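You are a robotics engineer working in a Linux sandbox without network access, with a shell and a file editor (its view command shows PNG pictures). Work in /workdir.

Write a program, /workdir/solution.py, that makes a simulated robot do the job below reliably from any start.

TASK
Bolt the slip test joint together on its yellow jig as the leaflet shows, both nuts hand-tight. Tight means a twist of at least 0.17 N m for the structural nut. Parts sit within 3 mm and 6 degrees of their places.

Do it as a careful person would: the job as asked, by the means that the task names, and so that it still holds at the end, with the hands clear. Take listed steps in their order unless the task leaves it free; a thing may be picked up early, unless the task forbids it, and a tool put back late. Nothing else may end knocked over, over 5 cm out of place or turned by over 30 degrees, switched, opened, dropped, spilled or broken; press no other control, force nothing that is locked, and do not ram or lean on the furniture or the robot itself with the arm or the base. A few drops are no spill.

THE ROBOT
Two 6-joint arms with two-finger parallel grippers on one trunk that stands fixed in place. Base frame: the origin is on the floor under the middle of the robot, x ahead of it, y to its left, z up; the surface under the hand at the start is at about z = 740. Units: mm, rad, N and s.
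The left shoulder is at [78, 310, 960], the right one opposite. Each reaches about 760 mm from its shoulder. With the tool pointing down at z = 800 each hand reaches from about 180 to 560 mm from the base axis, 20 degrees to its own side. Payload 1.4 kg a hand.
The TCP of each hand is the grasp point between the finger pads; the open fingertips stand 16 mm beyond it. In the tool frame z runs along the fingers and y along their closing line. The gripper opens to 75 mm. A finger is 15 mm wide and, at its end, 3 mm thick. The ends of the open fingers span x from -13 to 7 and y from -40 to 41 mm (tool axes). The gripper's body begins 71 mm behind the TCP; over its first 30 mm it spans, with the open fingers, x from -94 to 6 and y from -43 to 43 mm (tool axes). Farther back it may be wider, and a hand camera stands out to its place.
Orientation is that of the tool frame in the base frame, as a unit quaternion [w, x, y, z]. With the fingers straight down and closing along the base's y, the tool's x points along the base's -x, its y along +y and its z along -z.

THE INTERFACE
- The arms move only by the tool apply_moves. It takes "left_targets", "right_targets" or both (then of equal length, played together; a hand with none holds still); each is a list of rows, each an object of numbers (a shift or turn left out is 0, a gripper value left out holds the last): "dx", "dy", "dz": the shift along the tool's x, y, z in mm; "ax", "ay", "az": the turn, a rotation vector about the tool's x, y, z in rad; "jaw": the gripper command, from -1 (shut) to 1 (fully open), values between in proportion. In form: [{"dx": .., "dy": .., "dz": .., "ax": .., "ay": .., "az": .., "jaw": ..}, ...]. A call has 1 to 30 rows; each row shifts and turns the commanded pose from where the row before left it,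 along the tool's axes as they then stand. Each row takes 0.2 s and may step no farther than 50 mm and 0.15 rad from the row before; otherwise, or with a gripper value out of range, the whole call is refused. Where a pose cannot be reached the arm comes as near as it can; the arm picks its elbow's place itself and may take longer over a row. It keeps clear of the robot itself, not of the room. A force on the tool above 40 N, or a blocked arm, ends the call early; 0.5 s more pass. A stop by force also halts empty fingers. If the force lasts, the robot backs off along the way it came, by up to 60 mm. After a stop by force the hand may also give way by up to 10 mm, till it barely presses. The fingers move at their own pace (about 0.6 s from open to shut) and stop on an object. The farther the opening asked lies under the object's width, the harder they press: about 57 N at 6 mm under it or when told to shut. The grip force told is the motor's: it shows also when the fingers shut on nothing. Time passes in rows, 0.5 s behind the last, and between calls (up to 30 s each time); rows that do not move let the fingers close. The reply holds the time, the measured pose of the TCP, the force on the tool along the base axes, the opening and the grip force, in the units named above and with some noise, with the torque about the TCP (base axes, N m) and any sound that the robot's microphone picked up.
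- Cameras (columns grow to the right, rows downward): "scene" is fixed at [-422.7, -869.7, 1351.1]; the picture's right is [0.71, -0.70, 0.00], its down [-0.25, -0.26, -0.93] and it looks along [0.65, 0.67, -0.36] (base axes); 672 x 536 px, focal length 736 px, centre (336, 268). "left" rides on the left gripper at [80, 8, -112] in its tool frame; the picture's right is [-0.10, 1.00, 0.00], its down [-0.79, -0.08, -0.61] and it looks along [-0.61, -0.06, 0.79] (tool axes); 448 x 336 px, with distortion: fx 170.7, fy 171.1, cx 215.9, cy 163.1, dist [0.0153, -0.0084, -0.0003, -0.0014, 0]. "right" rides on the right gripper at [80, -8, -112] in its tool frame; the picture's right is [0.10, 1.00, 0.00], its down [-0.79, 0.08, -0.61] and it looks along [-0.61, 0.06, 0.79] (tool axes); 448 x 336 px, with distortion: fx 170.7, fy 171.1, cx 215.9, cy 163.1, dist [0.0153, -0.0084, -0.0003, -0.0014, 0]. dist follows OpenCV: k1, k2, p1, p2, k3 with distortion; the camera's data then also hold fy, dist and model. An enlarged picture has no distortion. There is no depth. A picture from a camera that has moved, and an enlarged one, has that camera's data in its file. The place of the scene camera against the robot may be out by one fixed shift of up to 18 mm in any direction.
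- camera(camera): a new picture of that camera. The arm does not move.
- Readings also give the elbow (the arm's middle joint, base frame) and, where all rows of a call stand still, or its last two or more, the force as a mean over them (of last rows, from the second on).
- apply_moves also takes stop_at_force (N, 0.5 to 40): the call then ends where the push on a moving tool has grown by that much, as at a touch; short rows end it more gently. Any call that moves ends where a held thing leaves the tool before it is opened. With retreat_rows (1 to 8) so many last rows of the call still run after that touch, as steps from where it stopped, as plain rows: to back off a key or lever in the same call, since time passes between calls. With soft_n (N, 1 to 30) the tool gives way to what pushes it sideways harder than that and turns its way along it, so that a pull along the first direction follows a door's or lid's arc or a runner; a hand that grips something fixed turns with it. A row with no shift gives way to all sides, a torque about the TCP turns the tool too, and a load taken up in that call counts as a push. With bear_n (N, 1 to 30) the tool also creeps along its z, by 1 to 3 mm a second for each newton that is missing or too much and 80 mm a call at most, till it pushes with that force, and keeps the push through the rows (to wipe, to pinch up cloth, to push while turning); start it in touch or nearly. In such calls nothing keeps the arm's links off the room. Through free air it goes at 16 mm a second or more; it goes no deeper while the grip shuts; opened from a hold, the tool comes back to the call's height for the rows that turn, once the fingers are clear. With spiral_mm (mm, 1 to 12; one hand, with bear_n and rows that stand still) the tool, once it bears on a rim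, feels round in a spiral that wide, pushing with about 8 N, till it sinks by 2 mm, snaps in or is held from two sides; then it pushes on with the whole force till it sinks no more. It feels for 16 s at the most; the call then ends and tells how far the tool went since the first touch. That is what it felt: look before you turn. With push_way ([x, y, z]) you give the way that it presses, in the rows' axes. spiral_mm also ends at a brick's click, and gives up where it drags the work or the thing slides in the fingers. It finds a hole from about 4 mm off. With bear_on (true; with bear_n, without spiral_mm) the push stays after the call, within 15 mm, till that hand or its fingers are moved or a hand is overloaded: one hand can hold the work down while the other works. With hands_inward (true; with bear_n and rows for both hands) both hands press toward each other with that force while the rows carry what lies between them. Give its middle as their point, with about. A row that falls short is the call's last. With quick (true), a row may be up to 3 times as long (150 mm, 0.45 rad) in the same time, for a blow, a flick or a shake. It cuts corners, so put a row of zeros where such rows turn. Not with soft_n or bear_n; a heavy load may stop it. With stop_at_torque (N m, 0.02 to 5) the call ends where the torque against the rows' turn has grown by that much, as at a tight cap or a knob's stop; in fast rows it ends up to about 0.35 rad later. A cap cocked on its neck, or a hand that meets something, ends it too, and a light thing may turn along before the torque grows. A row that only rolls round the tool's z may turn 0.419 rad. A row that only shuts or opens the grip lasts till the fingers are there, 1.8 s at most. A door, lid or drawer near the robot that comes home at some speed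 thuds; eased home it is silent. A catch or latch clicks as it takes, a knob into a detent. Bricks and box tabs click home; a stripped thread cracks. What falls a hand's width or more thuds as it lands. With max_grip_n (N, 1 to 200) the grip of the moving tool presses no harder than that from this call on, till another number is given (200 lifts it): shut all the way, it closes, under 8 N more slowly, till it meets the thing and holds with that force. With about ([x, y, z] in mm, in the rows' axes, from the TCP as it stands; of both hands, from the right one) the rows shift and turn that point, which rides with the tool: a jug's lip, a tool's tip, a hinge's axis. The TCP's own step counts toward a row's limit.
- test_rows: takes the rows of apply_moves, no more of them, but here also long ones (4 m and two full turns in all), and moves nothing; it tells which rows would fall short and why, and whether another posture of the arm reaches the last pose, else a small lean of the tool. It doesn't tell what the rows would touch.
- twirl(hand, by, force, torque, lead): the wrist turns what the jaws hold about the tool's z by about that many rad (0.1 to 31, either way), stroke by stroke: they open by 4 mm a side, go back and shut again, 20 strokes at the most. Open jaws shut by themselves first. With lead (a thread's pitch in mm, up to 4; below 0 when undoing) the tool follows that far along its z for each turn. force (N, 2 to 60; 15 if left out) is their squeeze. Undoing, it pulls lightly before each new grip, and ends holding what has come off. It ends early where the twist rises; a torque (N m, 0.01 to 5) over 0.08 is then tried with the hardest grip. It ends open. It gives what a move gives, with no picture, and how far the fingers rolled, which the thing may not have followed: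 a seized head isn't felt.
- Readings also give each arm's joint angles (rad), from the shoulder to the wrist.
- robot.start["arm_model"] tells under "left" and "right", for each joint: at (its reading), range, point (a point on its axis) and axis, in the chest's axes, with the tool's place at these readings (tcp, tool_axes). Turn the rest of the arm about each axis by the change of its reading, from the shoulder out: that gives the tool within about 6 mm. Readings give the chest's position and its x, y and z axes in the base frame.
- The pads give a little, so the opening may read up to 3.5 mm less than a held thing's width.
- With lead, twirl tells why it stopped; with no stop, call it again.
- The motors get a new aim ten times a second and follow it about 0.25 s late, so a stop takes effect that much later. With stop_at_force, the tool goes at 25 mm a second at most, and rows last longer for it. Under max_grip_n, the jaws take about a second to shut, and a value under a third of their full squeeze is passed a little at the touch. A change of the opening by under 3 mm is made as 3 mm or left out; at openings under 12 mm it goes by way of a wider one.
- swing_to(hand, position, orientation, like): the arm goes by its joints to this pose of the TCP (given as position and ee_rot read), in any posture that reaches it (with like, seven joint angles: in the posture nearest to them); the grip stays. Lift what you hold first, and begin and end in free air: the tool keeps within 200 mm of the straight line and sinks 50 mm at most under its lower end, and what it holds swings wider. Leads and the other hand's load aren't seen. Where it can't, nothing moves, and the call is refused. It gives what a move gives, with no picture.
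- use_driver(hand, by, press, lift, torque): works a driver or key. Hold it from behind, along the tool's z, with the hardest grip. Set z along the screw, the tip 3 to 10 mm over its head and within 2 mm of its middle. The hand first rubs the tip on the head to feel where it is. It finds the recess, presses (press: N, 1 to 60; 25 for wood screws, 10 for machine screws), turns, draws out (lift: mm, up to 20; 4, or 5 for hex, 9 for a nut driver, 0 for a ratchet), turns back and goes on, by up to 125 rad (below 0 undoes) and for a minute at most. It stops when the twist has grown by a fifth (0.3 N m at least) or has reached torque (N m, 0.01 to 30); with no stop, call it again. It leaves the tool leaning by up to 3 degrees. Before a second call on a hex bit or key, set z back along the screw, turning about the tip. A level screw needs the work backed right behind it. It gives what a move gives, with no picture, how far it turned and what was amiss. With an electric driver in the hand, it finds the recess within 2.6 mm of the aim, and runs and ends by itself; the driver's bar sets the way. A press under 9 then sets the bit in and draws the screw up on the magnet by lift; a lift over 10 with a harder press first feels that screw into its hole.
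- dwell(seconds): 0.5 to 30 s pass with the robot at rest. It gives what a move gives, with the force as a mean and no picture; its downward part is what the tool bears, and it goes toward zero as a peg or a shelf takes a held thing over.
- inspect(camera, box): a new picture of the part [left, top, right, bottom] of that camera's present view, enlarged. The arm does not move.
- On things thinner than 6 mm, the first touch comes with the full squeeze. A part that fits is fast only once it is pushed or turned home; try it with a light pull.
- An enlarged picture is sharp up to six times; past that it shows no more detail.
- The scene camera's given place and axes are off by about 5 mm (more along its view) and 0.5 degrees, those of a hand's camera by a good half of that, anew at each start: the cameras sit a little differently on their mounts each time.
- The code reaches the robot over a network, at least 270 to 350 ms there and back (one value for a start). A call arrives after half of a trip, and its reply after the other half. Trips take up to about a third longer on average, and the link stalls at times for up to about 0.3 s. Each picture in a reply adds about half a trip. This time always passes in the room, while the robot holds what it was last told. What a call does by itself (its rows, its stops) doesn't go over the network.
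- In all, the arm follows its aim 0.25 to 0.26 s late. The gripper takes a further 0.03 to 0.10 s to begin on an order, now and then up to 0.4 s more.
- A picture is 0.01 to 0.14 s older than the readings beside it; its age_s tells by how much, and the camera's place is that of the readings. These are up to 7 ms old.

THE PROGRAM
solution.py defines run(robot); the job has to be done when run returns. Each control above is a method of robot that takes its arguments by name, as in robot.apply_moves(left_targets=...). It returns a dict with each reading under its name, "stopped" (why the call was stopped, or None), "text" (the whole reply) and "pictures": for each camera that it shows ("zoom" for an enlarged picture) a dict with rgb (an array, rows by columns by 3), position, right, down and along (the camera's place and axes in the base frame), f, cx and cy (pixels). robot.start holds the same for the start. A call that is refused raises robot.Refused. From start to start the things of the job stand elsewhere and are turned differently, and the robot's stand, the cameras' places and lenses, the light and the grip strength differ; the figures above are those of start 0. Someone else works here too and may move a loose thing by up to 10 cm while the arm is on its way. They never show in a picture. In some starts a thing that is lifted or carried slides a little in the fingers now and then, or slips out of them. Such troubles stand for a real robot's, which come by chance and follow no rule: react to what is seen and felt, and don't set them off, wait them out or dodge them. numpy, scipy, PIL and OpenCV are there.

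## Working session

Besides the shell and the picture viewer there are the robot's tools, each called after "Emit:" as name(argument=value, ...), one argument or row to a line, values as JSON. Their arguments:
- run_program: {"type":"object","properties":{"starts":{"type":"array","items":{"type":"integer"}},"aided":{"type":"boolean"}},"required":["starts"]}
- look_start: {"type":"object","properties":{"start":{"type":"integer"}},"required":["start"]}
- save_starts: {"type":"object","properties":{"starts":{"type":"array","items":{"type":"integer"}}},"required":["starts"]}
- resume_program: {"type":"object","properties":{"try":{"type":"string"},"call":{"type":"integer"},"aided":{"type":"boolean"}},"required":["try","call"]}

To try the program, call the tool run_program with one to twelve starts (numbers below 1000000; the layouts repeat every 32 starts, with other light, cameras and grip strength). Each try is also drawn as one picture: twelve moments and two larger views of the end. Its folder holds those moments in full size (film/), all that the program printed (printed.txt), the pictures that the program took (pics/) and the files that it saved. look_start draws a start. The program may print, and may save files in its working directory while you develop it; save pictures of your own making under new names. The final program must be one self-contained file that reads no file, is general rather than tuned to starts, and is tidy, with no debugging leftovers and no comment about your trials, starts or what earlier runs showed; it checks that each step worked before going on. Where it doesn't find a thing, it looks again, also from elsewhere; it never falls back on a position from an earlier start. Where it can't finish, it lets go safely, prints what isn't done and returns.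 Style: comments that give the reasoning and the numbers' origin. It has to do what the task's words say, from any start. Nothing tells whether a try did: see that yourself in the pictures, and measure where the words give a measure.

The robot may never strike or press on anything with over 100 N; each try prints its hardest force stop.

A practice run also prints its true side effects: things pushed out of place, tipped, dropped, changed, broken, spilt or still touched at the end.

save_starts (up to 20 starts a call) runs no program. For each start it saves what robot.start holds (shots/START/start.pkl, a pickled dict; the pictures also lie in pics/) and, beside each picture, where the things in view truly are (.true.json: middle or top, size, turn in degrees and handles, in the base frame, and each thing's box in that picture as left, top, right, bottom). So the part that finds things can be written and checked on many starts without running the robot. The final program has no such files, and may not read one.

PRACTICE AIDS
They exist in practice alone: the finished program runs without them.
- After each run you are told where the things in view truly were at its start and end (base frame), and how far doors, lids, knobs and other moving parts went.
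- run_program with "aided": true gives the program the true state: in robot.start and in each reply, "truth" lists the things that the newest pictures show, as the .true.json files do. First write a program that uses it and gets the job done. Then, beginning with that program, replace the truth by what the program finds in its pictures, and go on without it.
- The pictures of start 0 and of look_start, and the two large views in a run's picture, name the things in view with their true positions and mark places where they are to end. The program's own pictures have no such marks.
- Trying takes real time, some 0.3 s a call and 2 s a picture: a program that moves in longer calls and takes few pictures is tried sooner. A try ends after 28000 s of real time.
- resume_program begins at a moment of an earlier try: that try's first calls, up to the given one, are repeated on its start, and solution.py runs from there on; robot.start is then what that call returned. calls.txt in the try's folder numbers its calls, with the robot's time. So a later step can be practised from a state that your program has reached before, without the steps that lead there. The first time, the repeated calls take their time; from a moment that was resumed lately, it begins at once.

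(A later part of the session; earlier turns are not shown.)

```bash
cd /workdir; cat src/c_vision.py src/d_kin.py src/e_belief.py
```

```text
# ---------------------------------------------------------------------------
# Pictures, and fitting shapes to their edges.
# ---------------------------------------------------------------------------

BINS = 8  # edge directions that are told apart in the coarse search
# Shares of a shape's edges that must show: to follow a thing, and to believe in a new one.
GOOD_FIT, SURE_FIT = 0.45, 0.6


class View:
    """A picture without distortion, with its camera's pose as the arm reads it."""

    def __init__(self, picture):
        axes = np.column_stack([picture[key] for key in ("right", "down", "along")])
        self.camera = pose(picture["position"], Rotation.from_matrix(axes).as_matrix())
        self.focal = np.array([picture["f"], picture.get("fy", picture["f"])], float)
        self.centre = np.array([picture["cx"], picture["cy"]], float) - 0.5
        rgb = np.ascontiguousarray(picture["rgb"], np.uint8)
        self.size = np.array(rgb.shape[1::-1])
        valid = np.ones(rgb.shape[:2], np.uint8)
        if "dist" in picture:
            K = np.array([[self.focal[0], 0, self.centre[0]], [0, self.focal[1], self.centre[1]], [0, 0, 1]])
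            maps = cv2.initUndistortRectifyMap(K, np.array(picture["dist"], float), None, K,
                                               tuple(map(int, self.size)), cv2.CV_32FC1)
            rgb = cv2.remap(rgb, *maps, cv2.INTER_CUBIC, borderMode=cv2.BORDER_REPLICATE)
            valid = cv2.remap(valid, *maps, cv2.INTER_NEAREST)
        else:
            # An enlarged picture is padded with black where the box has other proportions.
            valid[~rgb.any((1, 2))] = 0
            valid[:, ~rgb.any((0, 2))] = 0
        self.valid = cv2.erode(valid, np.ones((9, 9), np.uint8), borderValue=0) > 0
        self.rgb = rgb
        # The power lifts the faint edges on black parts toward those on bright ones.
        tone = cv2.GaussianBlur(255 * (rgb.astype(np.float32) / 255 + 0.03) ** 0.7, (0, 0), 0.7)
        self.slopes = [cv2.Scharr(tone, cv2.CV_32F, *order, scale=1 / 32) for order in ((1, 0), (0, 1))]
        steep = np.sqrt((self.slopes[0] ** 2 + self.slopes[1] ** 2).mean(2))
        # Most of a picture is flat, so its gentler slopes tell the grain.
        self.faint = 0.7 + 2.2 * np.percentile(steep[self.valid], 35)
        self.gaps, self.evidence = None, {}

    def pixels(self, points):
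        """Pixel places and depths of points in the base frame."""
        local = (points - self.camera[:3, 3]) @ self.camera[:3, :3]
        depth = np.maximum(local[..., 2:], 1e-3)
        return local[..., :2] / depth * self.focal + self.centre, local[..., 2]

    def rays(self, pixels):
        flat = (np.asarray(pixels, float) - self.centre) / self.focal
        return np.concatenate([flat, np.ones(flat.shape[:-1] + (1,))], -1) @ self.camera[:3, :3].T

    def cells(self, pixels):
        """Row and column of the nearest pixel, and whether that is a part of the picture."""
        column = np.clip(pixels[..., 0] + 0.5, 0, self.size[0] - 1).astype(int)
        row = np.clip(pixels[..., 1] + 0.5, 0, self.size[1] - 1).astype(int)
        return row, column, self.valid[row, column]

    def share(self, mask, points):
        """The share of some points that fall on a mask's pixels."""
        row, column, valid = self.cells(self.pixels(points)[0])
        return (mask[row, column] & valid).mean(-1)

    def edge_gaps(self):
        """For each direction and pixel, how far off the next edge of that direction is."""
        if self.gaps is None:
            gx, gy = self.slopes
            xx, yy, xy = (gx * gx).mean(2), (gy * gy).mean(2), (gx * gy).mean(2)
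            angle = 0.5 * np.arctan2(2 * xy, xx - yy)
            steep = np.sqrt(xx + yy)
            dx, dy = (np.int16(30 * steep * part) for part in (np.cos(angle), np.sin(angle)))
            edges = (cv2.Canny(dx, dy, 30 * self.faint, 60 * self.faint, L2gradient=True) > 0) & self.valid
            self.gaps = np.array([
                cv2.distanceTransform(np.uint8(~(edges & (np.abs(wrap(angle - k * np.pi / BINS, np.pi)) < 0.36))),
                                      cv2.DIST_L2, 3) for k in range(BINS)])
        return self.gaps

    def edge_evidence(self, blur):
        """Nearness to an edge of each direction, less what is usual round there: clutter counts nothing."""
        blur = round(2 * blur) / 2
        if blur not in self.evidence:
            near = np.exp(-0.5 * np.minimum(self.edge_gaps() / blur, 9) ** 2)
            usual = np.array([cv2.blur(layer, (int(20 * blur),) * 2) for layer in near])
            self.evidence[blur] = np.float32((near - usual) * self.valid)
        return self.evidence[blur]

    def edges_across(self, pixels, normals, reach):
        """Places (px along each normal) and strengths of the edges within reach of some pixels."""
        steps = np.arange(-np.ceil(reach) - 1, np.ceil(reach) + 1.1, 0.5)
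        tangents = normals[:, ::-1] * [-1, 1]
        gx = gy = 0
        for aside in (-1.0, 1.0):
            where = np.float32((pixels + aside * tangents)[:, None] + steps[:, None] * normals[:, None])
            gx, gy = (total + cv2.remap(slope, where, None, cv2.INTER_CUBIC, borderMode=cv2.BORDER_REPLICATE) / 2
                      for total, slope in zip((gx, gy), self.slopes))
        across = ((gx * normals[:, :1, None] + gy * normals[:, 1:, None]) ** 2).mean(2)
        steep = np.sqrt(across)
        before, here, after = steep[:, :-2], steep[:, 1:-1], steep[:, 2:]
        peak = (here > before) & (here >= after)
        places = steps[1:-1] + peak * 0.25 * (before - after) / np.minimum(before - 2 * here + after, -1e-6)
        aligned = (across / ((gx ** 2 + gy ** 2).mean(2) + 1e-6))[:, 1:-1]
        return places, peak * here * aligned ** 4


class Contour:
    """Those edge samples of some placed shapes that a view can see, a few pixels apart."""

    def __init__(self, view, bodies, cover=(), limit=700):
        self.view = view
        eye = view.camera[:3, 3]
        parts = []
        for shape, T in bodies:
            index, points = shape.outline(apply(inverse(T), eye))
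            along = shape.edges[index, 3:6] * shape.edges[index, 13:]
            parts.append(np.c_[apply(T, points), along @ T[:3, :3].T])
        rows = np.vstack(parts)
        pixels, depth = view.pixels(rows[:, :3])
        inside = view.cells(pixels)[2] & (depth > 15)
        rows, pixels = rows[inside], pixels[inside]
        lengths = np.linalg.norm(view.pixels(rows[:, :3] + rows[:, 3:6])[0] - pixels, axis=1)
        spacing = max(2.5, lengths.sum() / limit)
        chosen = np.diff(np.cumsum(np.minimum(lengths / spacing, 1)) // 1, prepend=0) > 0
        rows = rows[chosen]
        for shape, T in list(cover) + list(bodies):
            back = inverse(T)
            rows = rows[~shape.hides(apply(back, eye), apply(back, rows[:, :3]))]
        self.points, self.along = rows[:, :3], rows[:, 3:]
        pixels = view.pixels(self.points)[0]
        self.normals = unit(view.pixels(self.points + self.along)[0] - pixels)[:, ::-1] * [1, -1]

    def __len__(self):
        return len(self.points)

    def coarse_scores(self, turns, shifts, blur):
        """For many trial motions, how many samples then lie within about blur px of a fitting edge."""
        gaps = self.view.edge_gaps()
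        points = self.points @ turns.transpose(0, 2, 1) + shifts[:, None]
        pixels = self.view.pixels(points)[0]
        along = self.view.pixels(points + self.along @ turns.transpose(0, 2, 1))[0] - pixels
        direction = np.round(np.arctan2(-along[..., 0], along[..., 1]) * BINS / np.pi).astype(int) % BINS
        row, column, valid = self.view.cells(pixels)
        return np.where(valid, np.exp(-0.5 * np.minimum(gaps[direction, row, column] / blur, 9) ** 2), 0.25).sum(1)

    def shift_scores(self, shifts, blur):
        """For many shifts, the mean evidence of edges under the samples."""
        direction = np.round(np.arctan2(self.normals[:, 1], self.normals[:, 0]) * BINS / np.pi).astype(int) % BINS
        row, column, _ = self.view.cells(self.view.pixels(self.points + shifts[:, None])[0])
        return self.view.edge_evidence(blur)[direction, row, column].mean(1)

    def pull(self, motion, pivot, blur):
        """How each sample's pixel moves with the pose, how far off its edge is, and the trust in that."""
        view = self.view
        points = apply(motion, self.points)
        pixels, depth = view.pixels(points)
        places, strength = view.edges_across(pixels, self.normals, 2.5 * blur + 0.5)
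        near = np.exp(-0.5 * (places / blur) ** 2)
        clear = strength ** 2 / (strength ** 2 + view.faint ** 2)
        share = near * clear * np.sqrt(strength)
        best = (np.arange(len(places)), share.argmax(1))
        # Beside a far stronger edge, a weak one is mostly the halo that sharpening leaves.
        trust = (near * clear)[best] * np.minimum(1, 3 * strength[best] / (strength.max(1) + 1e-6))
        flat = (pixels - view.centre) / view.focal
        scaled = self.normals * view.focal
        by_shift = (np.c_[scaled, -(scaled * flat).sum(1)] / depth[:, None]) @ view.camera[:3, :3].T
        return np.c_[by_shift, np.cross(points - pivot, by_shift)], places[best], trust * view.cells(pixels)[2]


class Fit:
    """The motion that lays shapes on their edges, its covariance, and how well they then fit."""

    def __init__(self, motion, covariance, trust, surprise):
        self.motion, self.covariance = motion, covariance
        self.count = len(trust)
        self.quality = trust.mean() if self.count >= 8 else 0.0
        self.merit = self.quality - 0.004 * surprise


def moved(bodies, motion):
    return [(shape, motion @ T) for shape, T in bodies]


def hunt(views, bodies, cover, pivot, prior, tries=500):
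    """A few promising motions within the prior, by random search that narrows round the best."""
    random = np.random.default_rng(0)
    contours = [c for c in (Contour(view, bodies, cover, 260) for view in views) if len(c)]
    if not contours:
        return []
    root = np.linalg.cholesky(prior)
    J = np.vstack([c.pull(np.eye(4), pivot, 0.5)[0] for c in contours]) @ root
    scatter = np.sqrt((J ** 2).sum(1).mean())
    if scatter < 1.5:
        return []
    count = sum(map(len, contours))
    # Directions that hardly show in the pictures may be searched in longer steps.
    values, vectors = np.linalg.eigh(J.T @ J / len(J))
    trials = random.normal(size=(3 * tries, 6)) * 1.3
    for blur in np.geomspace(max(scatter / 3, 1.5), 1.2, 5):
        steps = trials @ root.T
        turns = rotation(steps[:, 3:])
        shifts = pivot + steps[:, :3] - turns @ pivot
        score = sum(c.coarse_scores(turns, shifts, blur) for c in contours) / count
        score -= 0.004 * (trials ** 2).sum(1)
        best = []
        for i in np.argsort(-score)[:120]:
            if all(np.sqrt((((trials[i] - b) @ vectors) ** 2) @ values) > blur for b in best):
                best.append(trials[i])
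                if len(best) == 8:
                    break
        stride = np.minimum(0.5 * blur / np.sqrt(np.maximum(values, 1e-9)), 0.6)
        children = np.repeat(best, tries // len(best), 0)
        trials = np.vstack([best, children + random.normal(size=children.shape) * stride @ vectors.T])
    return [twist(root @ b, pivot) for b in best[:3]]


def settle(views, bodies, cover, pivot, prior, motion, blurs):
    """Gauss-Newton on the distances to the nearest edges, within an ever narrower band."""
    stiffness = np.linalg.inv(prior)
    information, trust = stiffness, np.zeros(0)
    for band in blurs:
        contours = [c for c in (Contour(view, moved(bodies, motion), cover) for view in views) if len(c)]
        if not contours:
            break
        extra = np.eye(4)
        for blur in band:
            centre = apply(extra @ motion, pivot)
            J, off, trust = map(np.concatenate, zip(*(c.pull(extra, centre, blur) for c in contours)))
            # Neighbouring samples err together, so each counts as if good to 1.5 px only.
            weight = trust / max(1.5, blur) ** 2
            information = J.T @ (J * weight[:, None]) + stiffness
            step = np.linalg.solve(information, J.T @ (weight * off) - stiffness @ untwist(extra @ motion, pivot))
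            extra = twist(step, centre) @ extra
        motion = extra @ motion
    step = untwist(motion, pivot)
    return Fit(motion, np.linalg.inv(information), trust, step @ stiffness @ step)


def fit(views, bodies, cover, pivot, prior):
    """Moves the bodies together, about the pivot and within the prior, onto their edges."""
    starts = [np.eye(4)] + hunt(views, bodies, cover, pivot, prior)
    rough = max((settle(views, bodies, cover, pivot, prior, motion, [(3, 2.5, 2, 1.5, 1.2)]) for motion in starts),
                key=lambda result: result.merit)
    return settle(views, bodies, cover, pivot, prior, rough.motion, [(1.5, 1.2, 1.0, 1.0)])

# ---------------------------------------------------------------------------
# Kinematics in closed form. All functions here also take stacks of poses.
# ---------------------------------------------------------------------------

# Link sizes, from the points and axes of robot.start["arm_model"].
SHOULDER, UPPER_ARM, FOREARM, WRIST = 20.0, 264.0, 252.2, 73.9
STRAIGHT_ELBOW = 0.240
TCP_FROM_WRIST = np.array([44.0, 0.0, 166.4])
DOWN = np.diag([-1.0, 1.0, -1.0])


def about(axis, angle):
    angle = np.asarray(angle, float)
    return rotation(angle.reshape(-1, 1) * np.eye(3)[axis]).reshape(angle.shape + (3, 3))


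def poses(places, turns):
    T = np.zeros(np.broadcast_shapes(np.shape(places)[:-1], turns.shape[:-2]) + (4, 4))
    T[..., :3, :3], T[..., :3, 3], T[..., 3, 3] = turns, places, 1
    return T


def hand_turn(heading, tilt):
    """Fingers that close level and point toward a heading, tilted up from straight down.

    With a positive tilt the camera is below the hand, with a negative one above it.
    """
    return about(2, heading) @ about(1, -np.asarray(tilt, float)) @ DOWN


class Chain:
    def __init__(self, start, side):
        model = start["arm_model"][side]
        self.base = np.array(start["chest position"]) + [*model["point"][0][:2], model["point"][1][2]]
        # The model lists a third joint that this arm lacks. The right arm counts some joints
        # the other way round, but their ranges are symmetric where it matters.
        self.limits = np.delete(np.array(model["range"], float), 2, 0)

    def forward(self, q):
        """The tool's pose, and for each joint a point on its axis and that axis."""
        q = np.moveaxis(np.asarray(q, float), -1, 0)
        plane = about(2, -q[0])
        out, side, up = (plane[..., k] for k in range(3))
        pitch = q[1] + q[2] + q[3]
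        points = [self.base + 0 * out, self.base + SHOULDER * out]
        for length, angle in ((UPPER_ARM, q[1]), (FOREARM, q[1] + q[2] - STRAIGHT_ELBOW), (WRIST, pitch)):
            points.append(points[-1] + length * (np.sin(angle)[..., None] * out + np.cos(angle)[..., None] * up))
        wrist = plane @ about(1, pitch - np.pi)
        R = wrist @ about(0, q[4] - np.pi / 2) @ about(2, q[5]) @ DOWN
        axes = [-up, side, side, side, wrist[..., 0], -R[..., 2]]
        return poses(points[-1] + R @ TCP_FROM_WRIST, R), np.stack(points + points[-1:], -2), np.stack(axes, -2)

    def joints(self, T, offsets=0.0):
        """The joint angles of a tool pose, and their least margin (rad).

        A nearly straight arm is unsteady, so spare reach counts by its square, with 42 mm as 1 rad.
        """
        R = T[..., :3, :3]
        x, y, z = np.moveaxis(T[..., :3, 3] - R @ TCP_FROM_WRIST - self.base, -1, 0)
        heading = np.arctan2(y, x)
        M = about(2, -heading) @ R @ DOWN
        pitch = np.arctan2(M[..., 0, 2], M[..., 2, 2]) + np.pi
        out, up = np.hypot(x, y) - SHOULDER - WRIST * np.sin(pitch), z - WRIST * np.cos(pitch)
        cosine = (out ** 2 + up ** 2 - UPPER_ARM ** 2 - FOREARM ** 2) / (2 * UPPER_ARM * FOREARM)
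        bend = np.arccos(np.clip(cosine, -1, 1))
        lift = np.arctan2(out, up) - np.arctan2(FOREARM * np.sin(bend), UPPER_ARM + FOREARM * np.cos(bend))
        q = np.stack([-heading, lift, bend + STRAIGHT_ELBOW, wrap(pitch - lift - bend - STRAIGHT_ELBOW),
                      np.pi / 2 - np.arcsin(np.clip(M[..., 1, 2], -1, 1)),
                      np.arctan2(M[..., 1, 0], M[..., 1, 1])], -1)
        margin = np.minimum(q - offsets - self.limits[:, 0], self.limits[:, 1] - q + offsets).min(-1)
        return q, np.minimum(margin, (np.maximum(UPPER_ARM + FOREARM - np.hypot(out, up), 0) / 42) ** 2)

    def jacobian(self, q):
        T, points, axes = self.forward(q)
        return np.c_[np.cross(axes, T[:3, 3] - points), axes].T

    def weight_torques(self, q, load=0.0):
        """N m on each joint from the links, taken as point masses of a light arm, and a load (kg)."""
        T, points, axes = self.forward(q)
        places = np.array([(points[1] + points[2]) / 2, (points[2] + points[3]) / 2, points[4],
                           apply(T, [-30, 0, -100]), T[:3, 3]])
        weights = 9.81e-3 * np.array([1.0, 1.0, 0.45, 0.8, load])
        borne = np.arange(6)[:, None] <= [1, 2, 3, 5, 5]
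        levers = ((places - points[:, None]) * (borne * weights)[..., None]).sum(1)
        return (np.cross(levers, -UP) * axes).sum(1)

# ---------------------------------------------------------------------------
# One Kalman filter holds the errors of both arms and the places of all things.
# A picture tells where a thing is against a camera, and so corrects both.
# ---------------------------------------------------------------------------

class Belief:
    def __init__(self):
        self.mean, self.covariance = np.zeros(0), np.zeros((0, 0))

    def add(self, covariance):
        """Takes in new unknowns, and returns their place in the state."""
        start = len(self.mean)
        self.mean = np.r_[self.mean, np.zeros(len(covariance))]
        self.covariance = block_diag(self.covariance, covariance)
        return slice(start, len(self.mean))

    def fade(self, block, keep, fresh):
        """Keeps a share of what is known of some unknowns, and adds a fresh doubt."""
        self.mean[block] *= keep
        self.covariance[block] *= keep
        self.covariance[:, block] *= keep
        self.covariance[block, block] += fresh

    def learn(self, H, prior, step, posterior):
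        """Takes in that H @ state, of which prior was the covariance, has turned out step off."""
        gain = np.linalg.solve(prior, H @ self.covariance).T
        self.mean += gain @ step
        self.covariance -= gain @ (prior - posterior) @ gain.T


def lever(offset):
    """Restates a twist about a pivot that lies at an offset from its own."""
    return np.block([[np.eye(3), np.cross(np.eye(3), offset).T], [np.zeros((3, 3)), np.eye(3)]])


class Thing:
    """A part or fixture. A part that is fitted on the jig goes along with that."""

    def __init__(self, belief):
        self.belief = belief
        self.block = belief.add(np.eye(6))
        self.kind = self.origin = self.base = None

    def put(self, T, doubt, base=None):
        self.base = base
        self.origin = inverse(base.pose) @ T if base else T
        self.belief.fade(self.block, 0, doubt)

    def loosen(self, doubt):
        self.belief.fade(self.block, 1, doubt)

    @property
    def pose(self):
        T = self.base.pose @ self.origin if self.base else self.origin
        return twist(self.belief.mean[self.block], T[:3, 3]) @ T

    @property
    def body(self):
        return self.kind.shape, self.pose

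    @property
    def corners(self):
        return apply(self.pose, self.kind.corners)

    @property
    def middle(self):
        return apply(self.pose, self.kind.middle)

    def sensitivity(self):
        """How the pose, as a twist about its origin, depends on the filter's state."""
        H = np.zeros((6, len(self.belief.mean)))
        H[:, self.block] = np.eye(6)
        if self.base:
            H[:, self.base.block] = lever(self.pose[:3, 3] - self.base.pose[:3, 3])
        return H
```

```bash
cd /workdir; cat src/f_arm.py
```

```text
# ---------------------------------------------------------------------------
# An arm with its hand and camera. Callers give and get true poses; what the
# motors read, and what they are told so as to read that, stays in here.
# ---------------------------------------------------------------------------

FULLY_OPEN = 75.0
ROW_KEYS = ("dx", "dy", "dz", "ax", "ay", "az")
# The readings are off by some degrees but only some millimetres. That is taken as an offset of each
# joint (rad) that leaves the TCP right at a usual posture, a bending under weight (rad per N m), small
# shifts and turns of the arm and of the camera, and a loss of reach (mm) as the elbow straightens.
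OFFSETS = np.array([0.2, 0.2, 0.2, 1.8, 1.6, 2.4]) * DEG
BENDING = np.array([0.0, 0.03, 0.03, 0.8, 1.0, 0.6]) * DEG
MOUNTS = np.r_[1.5, 1.5, 1.5, np.full(6, 0.55 * DEG)]
SHORTFALL, SHORTFALL_BENDS = np.array([8.0, 4.0]), np.array([0.3, 0.8])
BACKLASH = np.array([0.1, 0.01, 0.01, 0.01, 0.05, 0.02]) * DEG  # by which each link trails its motor
# What that leaves is a smooth function of the posture, taken as a sum of random waves,
# and a little play that holds only near the present posture.
WAVES = np.random.default_rng(1).normal(size=(50, 6)) / 0.8
RIPPLE = np.array([1.3, 1.3, 1.3, 0.12 * DEG, 0.12 * DEG, 0.12 * DEG])
PLAY = spread(0.75, 0.75, 0.6, 0.14, 0.14, 0.14)
LONGEST_LEAD = np.array([12, 12, 12, 0.06, 0.06, 0.06])
# How a held part may have moved since the last look: hardly, a little, or far. The pads fix it along their
# closing line, but it may shift and swing between them (tool axes), and slide down (mm) under its weight.
SLIPS = ((spread(0.5, 0.3, 0.5, 0.7, 1.2, 0.7), 0.3), (spread(2, 0.7, 2, 1.5, 4, 1.5), 3),
         (spread(3, 1, 3, 3, 12, 3), 12))


class Halted(Exception):
    """A move ended early: by force or twist, or as the load slipped out."""


class OutOfReach(Halted):
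    """The arm came only as near as it could."""


def straight(start, goal):
    """Poses along a straight line with an even turn."""
    turn = rotvec(goal[:3, :3] @ start[:3, :3].T)
    share = np.linspace(0, 1, 12)[:, None]
    return poses(start[:3, 3] + share * (goal[:3, 3] - start[:3, 3]), rotation(share * turn) @ start[:3, :3])


def turned(T, angle, axis):
    """Poses turned about the upright through a point."""
    return twist(np.r_[0, 0, 0, angle * UP], axis) @ T


def arc(start, goal, angle, axis):
    """Poses from one to another by way of a turn about the upright through a point."""
    line = straight(start, turned(goal, -angle, axis))
    return np.array([turned(T, share * angle, axis) for share, T in zip(np.linspace(0, 1, len(line)), line)])


def size_of(miss):
    """A twist in mm: its turn as at 30 mm from the TCP, and its height, which matters less, by a third."""
    return np.linalg.norm(miss * [1, 1, 1 / 3, 30, 30, 30])


class Arm:
    def __init__(self, robot, side, belief):
        self.robot, self.side, self.belief = robot, side, belief
        self.chain = Chain(robot.start, side)
        self.posture, self.slack = np.zeros(6), np.zeros(6)
        self.note(robot.start)
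        self.aim = self.read
        self.lead = np.zeros(6)  # how far the aim must lead the reading, against sag and friction
        self.wide = View(robot.start["pictures"][side])
        self.stated_mount = self.mount = inverse(self.read) @ self.wide.camera
        self.mount_doubt = spread(3, 3, 4, 0.01, 0.01, 0.01)
        usual = self.chain.joints(pose([400, np.sign(self.chain.base[1]) * 200, 800], DOWN))[0]
        self.usual_shift = self.chain.jacobian(usual) * np.repeat([1, 0], 3)[:, None]
        self.errors = belief.add(np.diag(np.r_[OFFSETS, BENDING, MOUNTS, SHORTFALL, np.tile(RIPPLE, 2 * len(WAVES))] ** 2))
        self.play, self.play_posture = belief.add(PLAY), self.posture
        # The kind of part in the fingers, its pose in the tool frame, and its width between them.
        self.held = self.in_hand = self.width = None

    def note(self, reply):
        w, x, y, z = reply[self.side + "_ee_rot"]
        self.note_pose(pose(reply[self.side + "_position"], Rotation.from_quat([x, y, z, w]).as_matrix()))
        self.opening = float(reply[self.side + "_gripper_width"])
        self.torque = np.array(reply[self.side + "_torque"], float)
        self.force = np.array(reply[self.side + "_contact_force"], float)  #dbg

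    def note_pose(self, read):
        q = self.chain.joints(read)[0]
        self.read, self.posture, self.slack = read, q, self.slack_at(q)

    # -- from readings to true poses ------------------------------------------------------------

    def slack_at(self, q):
        return np.clip(self.slack + q - self.posture, -BACKLASH, BACKLASH)

    def nearness(self, q):
        apart = np.linalg.norm(q - self.play_posture)
        return np.exp(-(apart / 0.4) ** 2) * np.interp(apart, (0.003, 0.02), (1, 0.85))

    def sensitivity(self, read):
        """How the true tool pose, as a twist about the TCP, depends on the filter's state."""
        q = self.chain.joints(read)[0]
        J, points = self.chain.jacobian(q), self.chain.forward(q)[1]
        torques = self.chain.weight_torques(q, self.held.mass if self.held else 0.0)
        outward = np.r_[unit(points[3] - points[1]), 0, 0, 0]
        # The loss of reach is capped, so that each true pose has one reading.
        shortfall = np.exp(-max(q[2] - STRAIGHT_ELBOW, 0.38) / SHORTFALL_BENDS)
        waves = np.r_[np.cos(WAVES @ q), np.sin(WAVES @ q)] / np.sqrt(len(WAVES))
        H = np.zeros((6, len(self.belief.mean)))
        H[:, self.errors] = np.c_[J - self.usual_shift, J * torques, np.eye(6), np.eye(6, 3, -3) @ read[:3, :3],
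                                  np.outer(outward, shortfall), np.kron(waves, np.eye(6))]
        H[:, self.play] = self.nearness(q) * np.eye(6)
        return H

    def corrected(self, read):
        q = self.chain.joints(read)[0]
        error = self.sensitivity(read) @ self.belief.mean - self.chain.jacobian(q) @ self.slack_at(q)
        return twist(error, read[:3, 3]) @ read

    def as_read(self, T):
        read = T
        for _ in range(3):
            read = read @ inverse(self.corrected(read)) @ T
        return read

    @property
    def pose(self):
        return self.corrected(self.read)

    def margin(self, T):
        """The joints' margin (rad) at true poses."""
        offsets = self.belief.mean[self.errors][:6]
        return self.chain.joints(poses(T[..., :3, 3] + self.usual_shift[:3] @ offsets, T[..., :3, :3]), offsets)[1]

    @property
    def wanted(self):
        """The true pose that the arm is told to hold."""
        return self.corrected(twist(-self.lead, self.aim[:3, 3]) @ self.aim)

    # -- moving ---------------------------------------------------------------------------------

    def send(self, aims, opening=None, **options):
        """Plays one row for each aim."""
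        for first in range(0, len(aims), 30):
            chain = [self.aim] + list(aims[first:first + 30])
            steps = [inverse(a) @ b for a, b in zip(chain, chain[1:])]
            rows = [dict(zip(ROW_KEYS, map(float, [*step[:3, 3], *rotvec(step)]))) for step in steps]
            if opening is not None:
                rows[0]["jaw"] = float(np.clip(2 * opening / FULLY_OPEN - 1, -1, 1))
            reply = self.robot.apply_moves(**{self.side + "_targets": rows}, **options)
            self.note(reply)
            self.aim = chain[-1]
            reason = reply["stopped"] or next((key for key in reply if "out of reach" in key), None)
            if reason:
                dbg("  HALTED", reason, self.force, self.torque)  #dbg
                self.aim = self.read
                raise Halted(reason) if reply["stopped"] else OutOfReach(reason)

    def aim_for(self, T):
        read = self.as_read(T)
        return twist(self.lead, read[:3, 3]) @ read

    def follow(self, path, pace=1.0, opening=None, **options):
        """Goes along true poses. At full pace a row is 30 mm or 0.1 rad, less at both ends."""
        aims = np.array([self.aim] + [self.aim_for(T) for T in path[1:]])
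        turns = Rotation.from_matrix(aims[:, :3, :3])
        effort = np.hypot(np.linalg.norm(np.diff(aims[:, :3, 3], axis=0), axis=1) / 30,
                          (turns[1:] * turns[:-1].inv()).magnitude() / 0.1) / pace
        effort = np.r_[0, np.cumsum(effort + 1e-6)]
        count = int(np.ceil(effort[-1])) + (2 if effort[-1] > 2 else 0)
        strides = np.minimum(np.minimum(np.arange(count) + 1, count - np.arange(count)), 3)
        marks = np.minimum(np.cumsum(strides) / strides.sum(), 1) * effort[-1]
        places = np.column_stack([np.interp(marks, effort, aims[:, k, 3]) for k in range(3)])
        self.send(poses(places, Slerp(effort, turns)(marks).as_matrix()), opening, **options)

    def glide(self, *goals, pace=1.0, **options):
        """Goes straight from one true pose to the next."""
        ends = [self.wanted, *goals]
        self.follow(np.concatenate([ends[:1]] + [straight(a, b)[1:] for a, b in zip(ends, goals)]), pace, **options)

    def miss(self, goal):
        now = self.pose
        return untwist(goal @ inverse(now), now[:3, 3])

    def trim(self, gain=0.7):
        """Friction and sag leave the hand some millimetres off its aim; the next aims make up for that.

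        Each stop also scatters by most of a millimetre, so one alone isn't fully trusted.
        """
        trail = untwist(self.aim @ inverse(self.read), self.read[:3, 3])
        self.lead = np.clip(self.lead + gain * (trail - self.lead), -LONGEST_LEAD, LONGEST_LEAD)

    def set_opening(self, opening):
        self.send([self.aim], opening)

    def has_slipped(self):
        """Whether the fingers have closed on nothing. A hexagon may turn from its corners to its flats, 4 mm less."""
        return self.opening < self.width - 7.5

    # -- seeing ---------------------------------------------------------------------------------

    def bodies(self, tool):
        return [(fingers_cover(self.opening), tool)] + ([(self.held.shape, tool @ self.in_hand)] if self.held else [])

    def photo(self, box=None):
        if box is None:
            picture = self.robot.camera(camera=self.side)["pictures"][self.side]
        else:
            picture = self.robot.inspect(camera=self.side, box=[float(v) for v in box])["pictures"]["zoom"]
        view = View(picture)
        view.read = view.camera @ inverse(self.stated_mount)
        self.note_pose(view.read)
        keep = self.nearness(self.posture)
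        self.belief.fade(self.play, keep, (1 - keep ** 2) * PLAY)
        self.play_posture = self.posture
        return self.place(view)

    def place(self, view):
        """Puts a view's camera where it is now believed to have been."""
        view.tool = self.corrected(view.read)
        view.camera = view.tool @ self.mount
        return view

    def close_up(self, points, border=6):
        """An enlarged picture round some points, at most six times, in the proportions of the whole."""
        self.wide.camera = self.pose @ self.mount
        size = self.wide.size
        pixels = np.clip(self.wide.pixels(points)[0], 0, size)
        share = np.clip(((np.ptp(pixels, axis=0) + 2 * border) / size).max(), 1 / 6, 0.99)
        half = size * share / 2
        middle = np.clip((pixels.min(0) + pixels.max(0)) / 2, half + 0.5, size - half - 0.5)
        return self.photo([*(middle - half), *(middle + half)])

    def find_fingers(self):
        """The camera sits some millimetres off its stated place; the open fingers show by how much."""
        tips = np.vstack([finger_rings(self.opening, side)[:2, 0] for side in (1, -1)])
        view = self.close_up(apply(self.pose, tips), 12)
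        view.camera = self.mount
        result = fit([view], [(fingers_shape(self.opening), np.eye(4))], [], np.zeros(3), self.mount_doubt)
        if result.quality > 0.4:
            self.mount, self.mount_doubt = inverse(result.motion) @ self.mount, result.covariance
        return result.quality > 0.4

    def find_held(self, view, cover):
        """Fits the held part. A greater slip is believed only where it fits clearly better."""
        tool = self.place(view).tool
        T, pivot = tool @ self.in_hand, apply(tool, [0, 0, 10])
        turn = block_diag(tool[:3, :3], tool[:3, :3])
        spin = np.r_[0, 0, 0, T[:3, 2]] * (4 * DEG if self.held.alike == 6 else 0)
        cover = cover + [(fingers_cover(self.opening), tool)]
        # So near the camera blur hardly matters, but a nut's chamfers make it look smaller than it is.
        noise = self.held.range_doubt(view, T) * (1 if self.held is NUT else 0.1)
        needed, found = GOOD_FIT, False
        for (shift, slide), content in zip(SLIPS, (0.8, 0.55, 0)):
            doubt = turn @ shift @ turn.T + spread(0, 0, slide, 0, 0, 0) + np.outer(spin, spin)
            result = fit([view], [(self.held.shape, T)], cover, pivot, doubt + noise)
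            dbg("   held q", result.quality, "n", result.count, deg6(untwist(inverse(tool) @ result.motion @ tool, np.array([0, 0, 10.]))), "slide", slide, "*" * int(result.quality > needed))  #dbg
            if result.quality > needed and result.count > 25:
                step = doubt @ np.linalg.solve(doubt + noise, untwist(result.motion, pivot))
                self.in_hand = inverse(tool) @ twist(step, pivot) @ T
                needed, found = result.quality + 0.07, True
            if result.quality > content:
                break
        return found
```

```bash
cd /workdir; cat src/g_scene.py
```

```text
# ---------------------------------------------------------------------------
# What is on the table: finding it, and keeping track of it.
# ---------------------------------------------------------------------------

TABLE = 740.0
PICTURE_NOISE = spread(0.3, 0.3, 0.3, 0.15, 0.15, 0.15)
SQUARE = np.arange(-25, 26, 5) * DEG  # the fixtures stand roughly square to the table


def painted(rgb, paint):
    """Which pixels may show that paint. The bounds are wide, since light and glare vary."""
    red, green, blue = np.moveaxis(rgb.astype(np.float32), -1, 0)
    total, light = red + green + blue + 60, rgb.max(-1)
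    warm, yellow = (red - green) / total, (green - blue) / total
    if paint == "brass":
        return (yellow > 0.07) & (warm > 0)
    if paint == "wood":
        return (warm + yellow > 0.04) | (light > 225)
    if paint == "red":
        return ((warm > 0.035) | (light > 225)) & (yellow < 0.055)
    grey = (np.abs(warm) < 0.06) & (np.abs(yellow) < 0.05)
    return grey & (light < 105 if paint == "black" else light > 70)


class Kind:
    """What all things of one sort share. Only the parts to be fitted have a mass.

    Things look the same after a turn by 2 pi / alike. Each stance is a way in which they
    can rest, given as their pose over a point of the surface that bears them.
    """

    def __init__(self, name, shape, alike=1, paint=None, mass=0.0, stances=(np.eye(4),), spots=None):
        self.name, self.shape, self.alike = name, shape, alike
        self.paint, self.mass, self.stances = paint, mass, stances
        self.corners = np.vstack([corners for corners, _, _ in shape.solids])
        self.middle = (self.corners.min(0) + self.corners.max(0)) / 2
        self.radius = np.linalg.norm(self.corners - self.middle, axis=1).max()
        inside = np.random.default_rng(0).uniform(self.corners.min(0), self.corners.max(0), (600, 3))
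        self.spots = inside[shape.contains(inside, 1.2)][:24] if spots is None else spots  # where its paint shows
        # A part that has fallen may lean on something, with one end up by a centimetre or two.
        self.tumble = spread(3, 3, 5, 330 / self.radius, 330 / self.radius, 4)

    def range_doubt(self, view, T):
        """Blur makes a thing look half a millimetre wider or narrower, and so nearer or farther."""
        sight = apply(T, self.middle) - view.camera[:3, 3]
        error = np.r_[sight * 0.5 / np.ptp(self.corners[:, :2], axis=0).min(), 0, 0, 0]
        return np.outer(error, error) if self.mass else 0


# A lying bolt rests on its head and its tip, 12 and 8 mm from its axis and 43 mm apart.
LYING = pose((-23, 0, 12.9), about(1, np.pi / 2 + np.arctan(4 / 43)) @ about(2, np.pi / 2))
ON_EDGE = pose((-6.5, 0, 12), about(1, np.pi / 2) @ about(2, np.pi / 2))  # a nut on one of its flats

JIG = Kind("jig", jig_shape())
TRAY = Kind("tray", tray_shape())
RACK = Kind("rack", rack_shape(), paint="wood", spots=np.array([(x, y, 7) for x in (-135, 0, 135) for y in (75, -75)]))
TUB = Kind("tub", tub_shape())
LEAFLET = Kind("leaflet", leaflet_shape())
# The masses (kg) are those of steel.
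BOLT = Kind("bolt", bolt_shape(), 6, "black", 0.11, (np.eye(4), LYING))
WASHER = Kind("washer", washer_shape(), 36, "steel", 0.015)
NUT = Kind("nut", nut_shape(), 6, "brass", 0.03, (np.eye(4), ON_EDGE))
COVER = Kind("cover plate", plate_shape(116, 6, (30, -30)), 2, "steel", 0.25)
PULL = Kind("pull plate", plate_shape(120, 10, (32,)), 1, "red", 0.45)


class Ground:
    """The height of whatever stands on the table, on a grid of 1 mm."""

    CORNER, SIZE = np.array([0.0, -900.0]), np.array([1100, 1800])

    def __init__(self, things):
        heights = np.full(self.SIZE, TABLE, np.float32)
        solids = [apply(thing.pose, corners) for thing in things for corners, _, _ in thing.kind.shape.solids]
        for corners in sorted(solids, key=lambda corners: corners[:, 2].max()):
            hull = cv2.convexHull(np.int32(16 * (corners[:, :2] - self.CORNER)[:, ::-1]).copy())
            cv2.fillConvexPoly(heights, hull, float(corners[:, 2].max()), shift=4)
        self.swollen = {0: heights}

    def fence(self, y, height):
        beyond = self.swollen[0][:, int(y - self.CORNER[1]):]
        np.maximum(beyond, height, out=beyond)

    def under(self, points, reach=0):
        """The greatest height within reach (mm) of some points."""
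        if reach not in self.swollen:
            disc = cv2.getStructuringElement(cv2.MORPH_ELLIPSE, (2 * reach + 1,) * 2)
            self.swollen[reach] = cv2.dilate(self.swollen[0], disc)
        row, column = (np.clip(points[..., k] - self.CORNER[k] + 0.5, 0, self.SIZE[k] - 1).astype(int) for k in (0, 1))
        return self.swollen[reach][row, column]


def silhouette(view, bodies):
    mask = np.zeros(view.valid.shape, np.uint8)
    for shape, T in bodies:
        for corners, _, _ in shape.solids:
            pixels, depth = view.pixels(apply(T, corners))
            if depth.min() > 5:
                cv2.fillConvexPoly(mask, cv2.convexHull(np.int32(pixels)), 1)
    return mask > 0


def round_about(place, reach):
    return place[0] - reach, place[0] + reach, place[1] - reach, place[1] + reach


def sweep(view, allowed, ground, kind, stance, yaws, area):
    """The likeliest poses of a thing in an area (x from, x to, y from, y to), on allowed pixels."""
    stride = float(np.clip(kind.radius / 14, 2.5, 7))
    if yaws is None:
        period = 2 * np.pi / (kind.alike if stance[2, 2] > 0.5 else 1)
        yaws = np.arange(0, period - 0.01, 2.2 * stride / kind.radius)
    # A plate bridges what is under it, a small part rests on what is under its middle.
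    feet = np.c_[np.zeros(15), np.linspace(-55, 55, 15), np.zeros(15)] if kind.radius > 40 else np.zeros((1, 3))
    ticks = np.arange(-45, 45, stride) + stride / 2
    patch = np.array([(x, y, TABLE + 8) for x in ticks for y in ticks])
    found = []
    for corner in np.mgrid[area[0]:area[1]:90, area[2]:area[3]:90, :1].reshape(3, -1).T:
        pixels, depth = view.pixels(corner + patch + [45, 45, 0])
        in_sight = (corner + patch + [45, 45, 0])[view.cells(pixels)[2] & (depth > 50)]
        for yaw in yaws if len(in_sight) else ():
            T = pose(turn=yaw) @ stance
            places = np.c_[in_sight[:, :2], ground.under(in_sight[:, None] + feet @ about(2, yaw).T).max(1)]
            if kind.paint:
                shown = view.share(allowed, places[:, None] + apply(T, kind.spots[:6]))
                places = places[(shown > (0.3 if kind.mass else 0.7)) & (places[:, 2] < TABLE + 75)]
            if not len(places):
                continue
            # The edges that face the camera hardly change within one patch, so they are worked out once.
            anchor = places[len(places) // 2]
            contour = Contour(view, [(kind.shape, shifted(T, anchor))], limit=70 + kind.radius)
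            if len(contour) < 15:
                continue
            blur = max(1.4, 0.55 * stride * view.focal[0] / np.linalg.norm(anchor - view.camera[:3, 3]))
            scores = contour.shift_scores(places - anchor, blur)
            for _ in range(3):
                best = scores.argmax()
                found.append((scores[best], shifted(T, places[best])))
                scores[np.linalg.norm(places - places[best], axis=1) < 15] = 0
    kept = []
    for score, T in sorted(found, key=lambda item: -item[0]):
        # The same place is tried again only at another height, or with the thing turned end for end.
        rivals = [other for other in kept if np.linalg.norm(apply(T - other, kind.middle) * [1, 1, 4]) < 15]
        if score > 0.16 and len(kept) < 7 and all(np.trace(T[:3, :3] @ other[:3, :3].T) < 0 for other in rivals):
            kept.append(T)
    return kept, spread(2 * stride, 2 * stride, 0.7, 0.2, 0.2, 2 * stride / kind.radius / DEG)


class Scene:
    def __init__(self, belief):
        self.belief = belief
        self.things, self.spares = [], []

    def add(self, kind, T, doubt, base=None):
        thing = self.spares.pop() if self.spares else Thing(self.belief)
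        thing.kind = kind
        thing.put(T, doubt, base)
        self.things.append(thing)
        return thing

    def remove(self, thing):
        self.things.remove(thing)
        self.spares.append(thing)

    def loose(self, kind):
        return [thing for thing in self.things if thing.kind is kind and not thing.base]

    def fixtures(self):
        return [thing for thing in self.things if not thing.kind.mass]

    def cover(self, arm, view, but=None):
        """All that might hide something in a view."""
        return [thing.body for thing in self.things if thing is not but] + arm.bodies(view.tool)

    def compare(self, arm, view, thing, noise=0):
        """Fits a thing near where it is believed to be."""
        pivot = thing.pose[:3, 3]
        H = thing.sensitivity() - lever(pivot - arm.place(view).tool[:3, 3]) @ arm.sensitivity(view.read)
        prior = H @ self.belief.covariance @ H.T + PICTURE_NOISE + noise
        result = fit([view], [thing.body], self.cover(arm, view, thing), pivot, prior)
        result.lesson = (H, prior, untwist(result.motion, pivot), result.covariance)
        return result

    def identify(self, arm, view, plate):
        """Plates look alike in glare or with an end hidden, so a loose one is tried as either kind and either way round."""
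        def trial(kind, origin, bonus=0.0):
            plate.kind, plate.origin = kind, origin
            paint = view.share(painted(view.rgb, kind.paint), apply(plate.pose, kind.spots))
            noise = kind.range_doubt(view, plate.pose) + (0 if kind is known else spread(3, 3, 3, 0, 0, 0))
            result = self.compare(arm, view, plate, noise)
            return result.quality + 0.15 * paint + bonus, kind, origin, result

        known, origin = plate.kind, plate.origin
        trials = [trial(known, origin, 0.03), trial(PULL, origin @ pose(turn=np.pi))]
        trials.append(trial(COVER if known is PULL else PULL, origin))
        dbg("   identify", known.name, [round(float(t[0]), 2) for t in trials])  #dbg
        sure = [item for item in trials if item[3].quality > SURE_FIT and item[3].count > 100]
        _, plate.kind, plate.origin, result = max(sure or trials[:1], key=lambda item: item[0])
        return result

    def measure(self, arm, view, thing, least=25):
        """Learns from a view where a thing is. Tells whether it is there, or None if too little of it shows."""
        loose, noise = thing.kind.mass and not thing.base, thing.kind.range_doubt(view, thing.pose)
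        result = self.identify(arm, view, thing) if loose and thing.kind in (COVER, PULL) else self.compare(arm, view, thing, noise)
        if loose and result.quality < 0.7 and result.count > 100:
            if self.compare(arm, view, thing, noise + thing.kind.tumble).merit > max(result.quality + 0.1, SURE_FIT):
                thing.loosen(thing.kind.tumble)
                result = self.compare(arm, view, thing, noise)
                dbg("   tumbled")  #dbg
        dbg("   measure", thing.kind.name, "q", result.quality, "n", result.count, deg6(result.lesson[2]), "chi", chi(result))  #dbg
        if result.count < least:
            return None
        if result.quality > GOOD_FIT:
            self.belief.learn(*result.lesson)
            arm.place(view)
        return bool(result.quality > GOOD_FIT)

    def find_again(self, arm, view, fixture):
        """Looks round a fixture's place in case it has been moved, by 10 cm at the most."""
        free = ~silhouette(view, arm.bodies(arm.place(view).tool))
        old, needed = fixture.pose, SURE_FIT
        places, doubt = sweep(view, painted(view.rgb, fixture.kind.paint) | ~free, Ground([]), fixture.kind, np.eye(4),
                              yaw_of(old) + SQUARE, round_about(old[:2, 3], 135))
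        others = [thing for thing in self.things if thing is not fixture and thing.base is not fixture]
        for T in places:
            cover = [thing.body for thing in others if not thing.kind.mass] + arm.bodies(view.tool)
            result = fit([view], [(fixture.kind.shape, T)], cover, T[:3, 3], doubt + spread(2, 2, 3, 1, 1, 1))
            dbg("  again?", fixture.kind.name, result.quality, result.count, (result.motion @ T - old)[:3, 3])  #dbg
            if result.count > 120 and result.merit > needed:
                needed, T = result.merit, result.motion @ T
                fixture.put(pose([*T[:2, 3], old[2, 3]], yaw_of(T)), spread(5, 5, 0.7, 0.2, 0.2, 2))
        if needed > SURE_FIT:
            self.measure(arm, view, fixture)

    def plausible(self, arm, view, paint, kind, T, bare):
        """Whether a part at this pose would show its paint, with a share of it clear of known parts, and be in nothing."""
        spots = apply(T, kind.spots)
        taken = silhouette(view, [thing.body for thing in self.things if thing.kind.mass] + arm.bodies(view.tool))
        inside = max(thing.kind.shape.contains(apply(inverse(thing.pose), spots), 1.5).mean() for thing in self.things)
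        sunk = (spots[:, 2] < Ground(self.fixtures()).under(spots) - 5).mean()
        return view.share(~taken, spots) > bare and view.share(paint, spots) > 0.4 and inside < 0.15 and sunk < 0.3

    def discover(self, arm, view, kinds, area, yaws=None, fallen=False):
        """Adds the things of some kinds that show in a view and are not yet known. A fallen part may lie on others."""
        free = ~silhouette(view, arm.bodies(arm.place(view).tool))
        found, bare = [], 0.3 if fallen else 0.7
        for kind in kinds:
            paint = painted(view.rgb, kind.paint) & free if kind.mass else painted(view.rgb, kind.paint) | ~free
            ground = Ground([thing for thing in self.things if kind.mass and (fallen or thing.base or not thing.kind.mass)])
            for stance in kind.stances:
                places, doubt = sweep(view, paint, ground, kind, stance, yaws, area)
                doubt = doubt + fallen * kind.tumble
                for T in places:
                    if not kind.mass or self.plausible(arm, view, paint, kind, T, bare):
                        trial = self.add(kind, T, doubt)
                        result = self.compare(arm, view, trial)
                        self.remove(trial)
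                        if result.count > 40:
                            found.append((result.merit, kind, paint, T, result.motion @ T, doubt))
        new = []
        for merit, kind, paint, T, fitted, doubt in sorted(found, key=lambda item: -item[0]):
            if (merit > SURE_FIT + 0.05 * fallen and self.plausible(arm, view, paint, kind, fitted, bare) if kind.mass
                    else merit > GOOD_FIT and not self.loose(kind)):
                new.append(self.add(kind, T, doubt))
                self.measure(arm, view, new[-1])
                dbg("  new", new[-1].kind.name, "q", merit, new[-1].middle, yaw_of(T) / DEG, lean_of(new[-1].pose) / DEG, "fallen" * fallen)  #dbg
        return new
```

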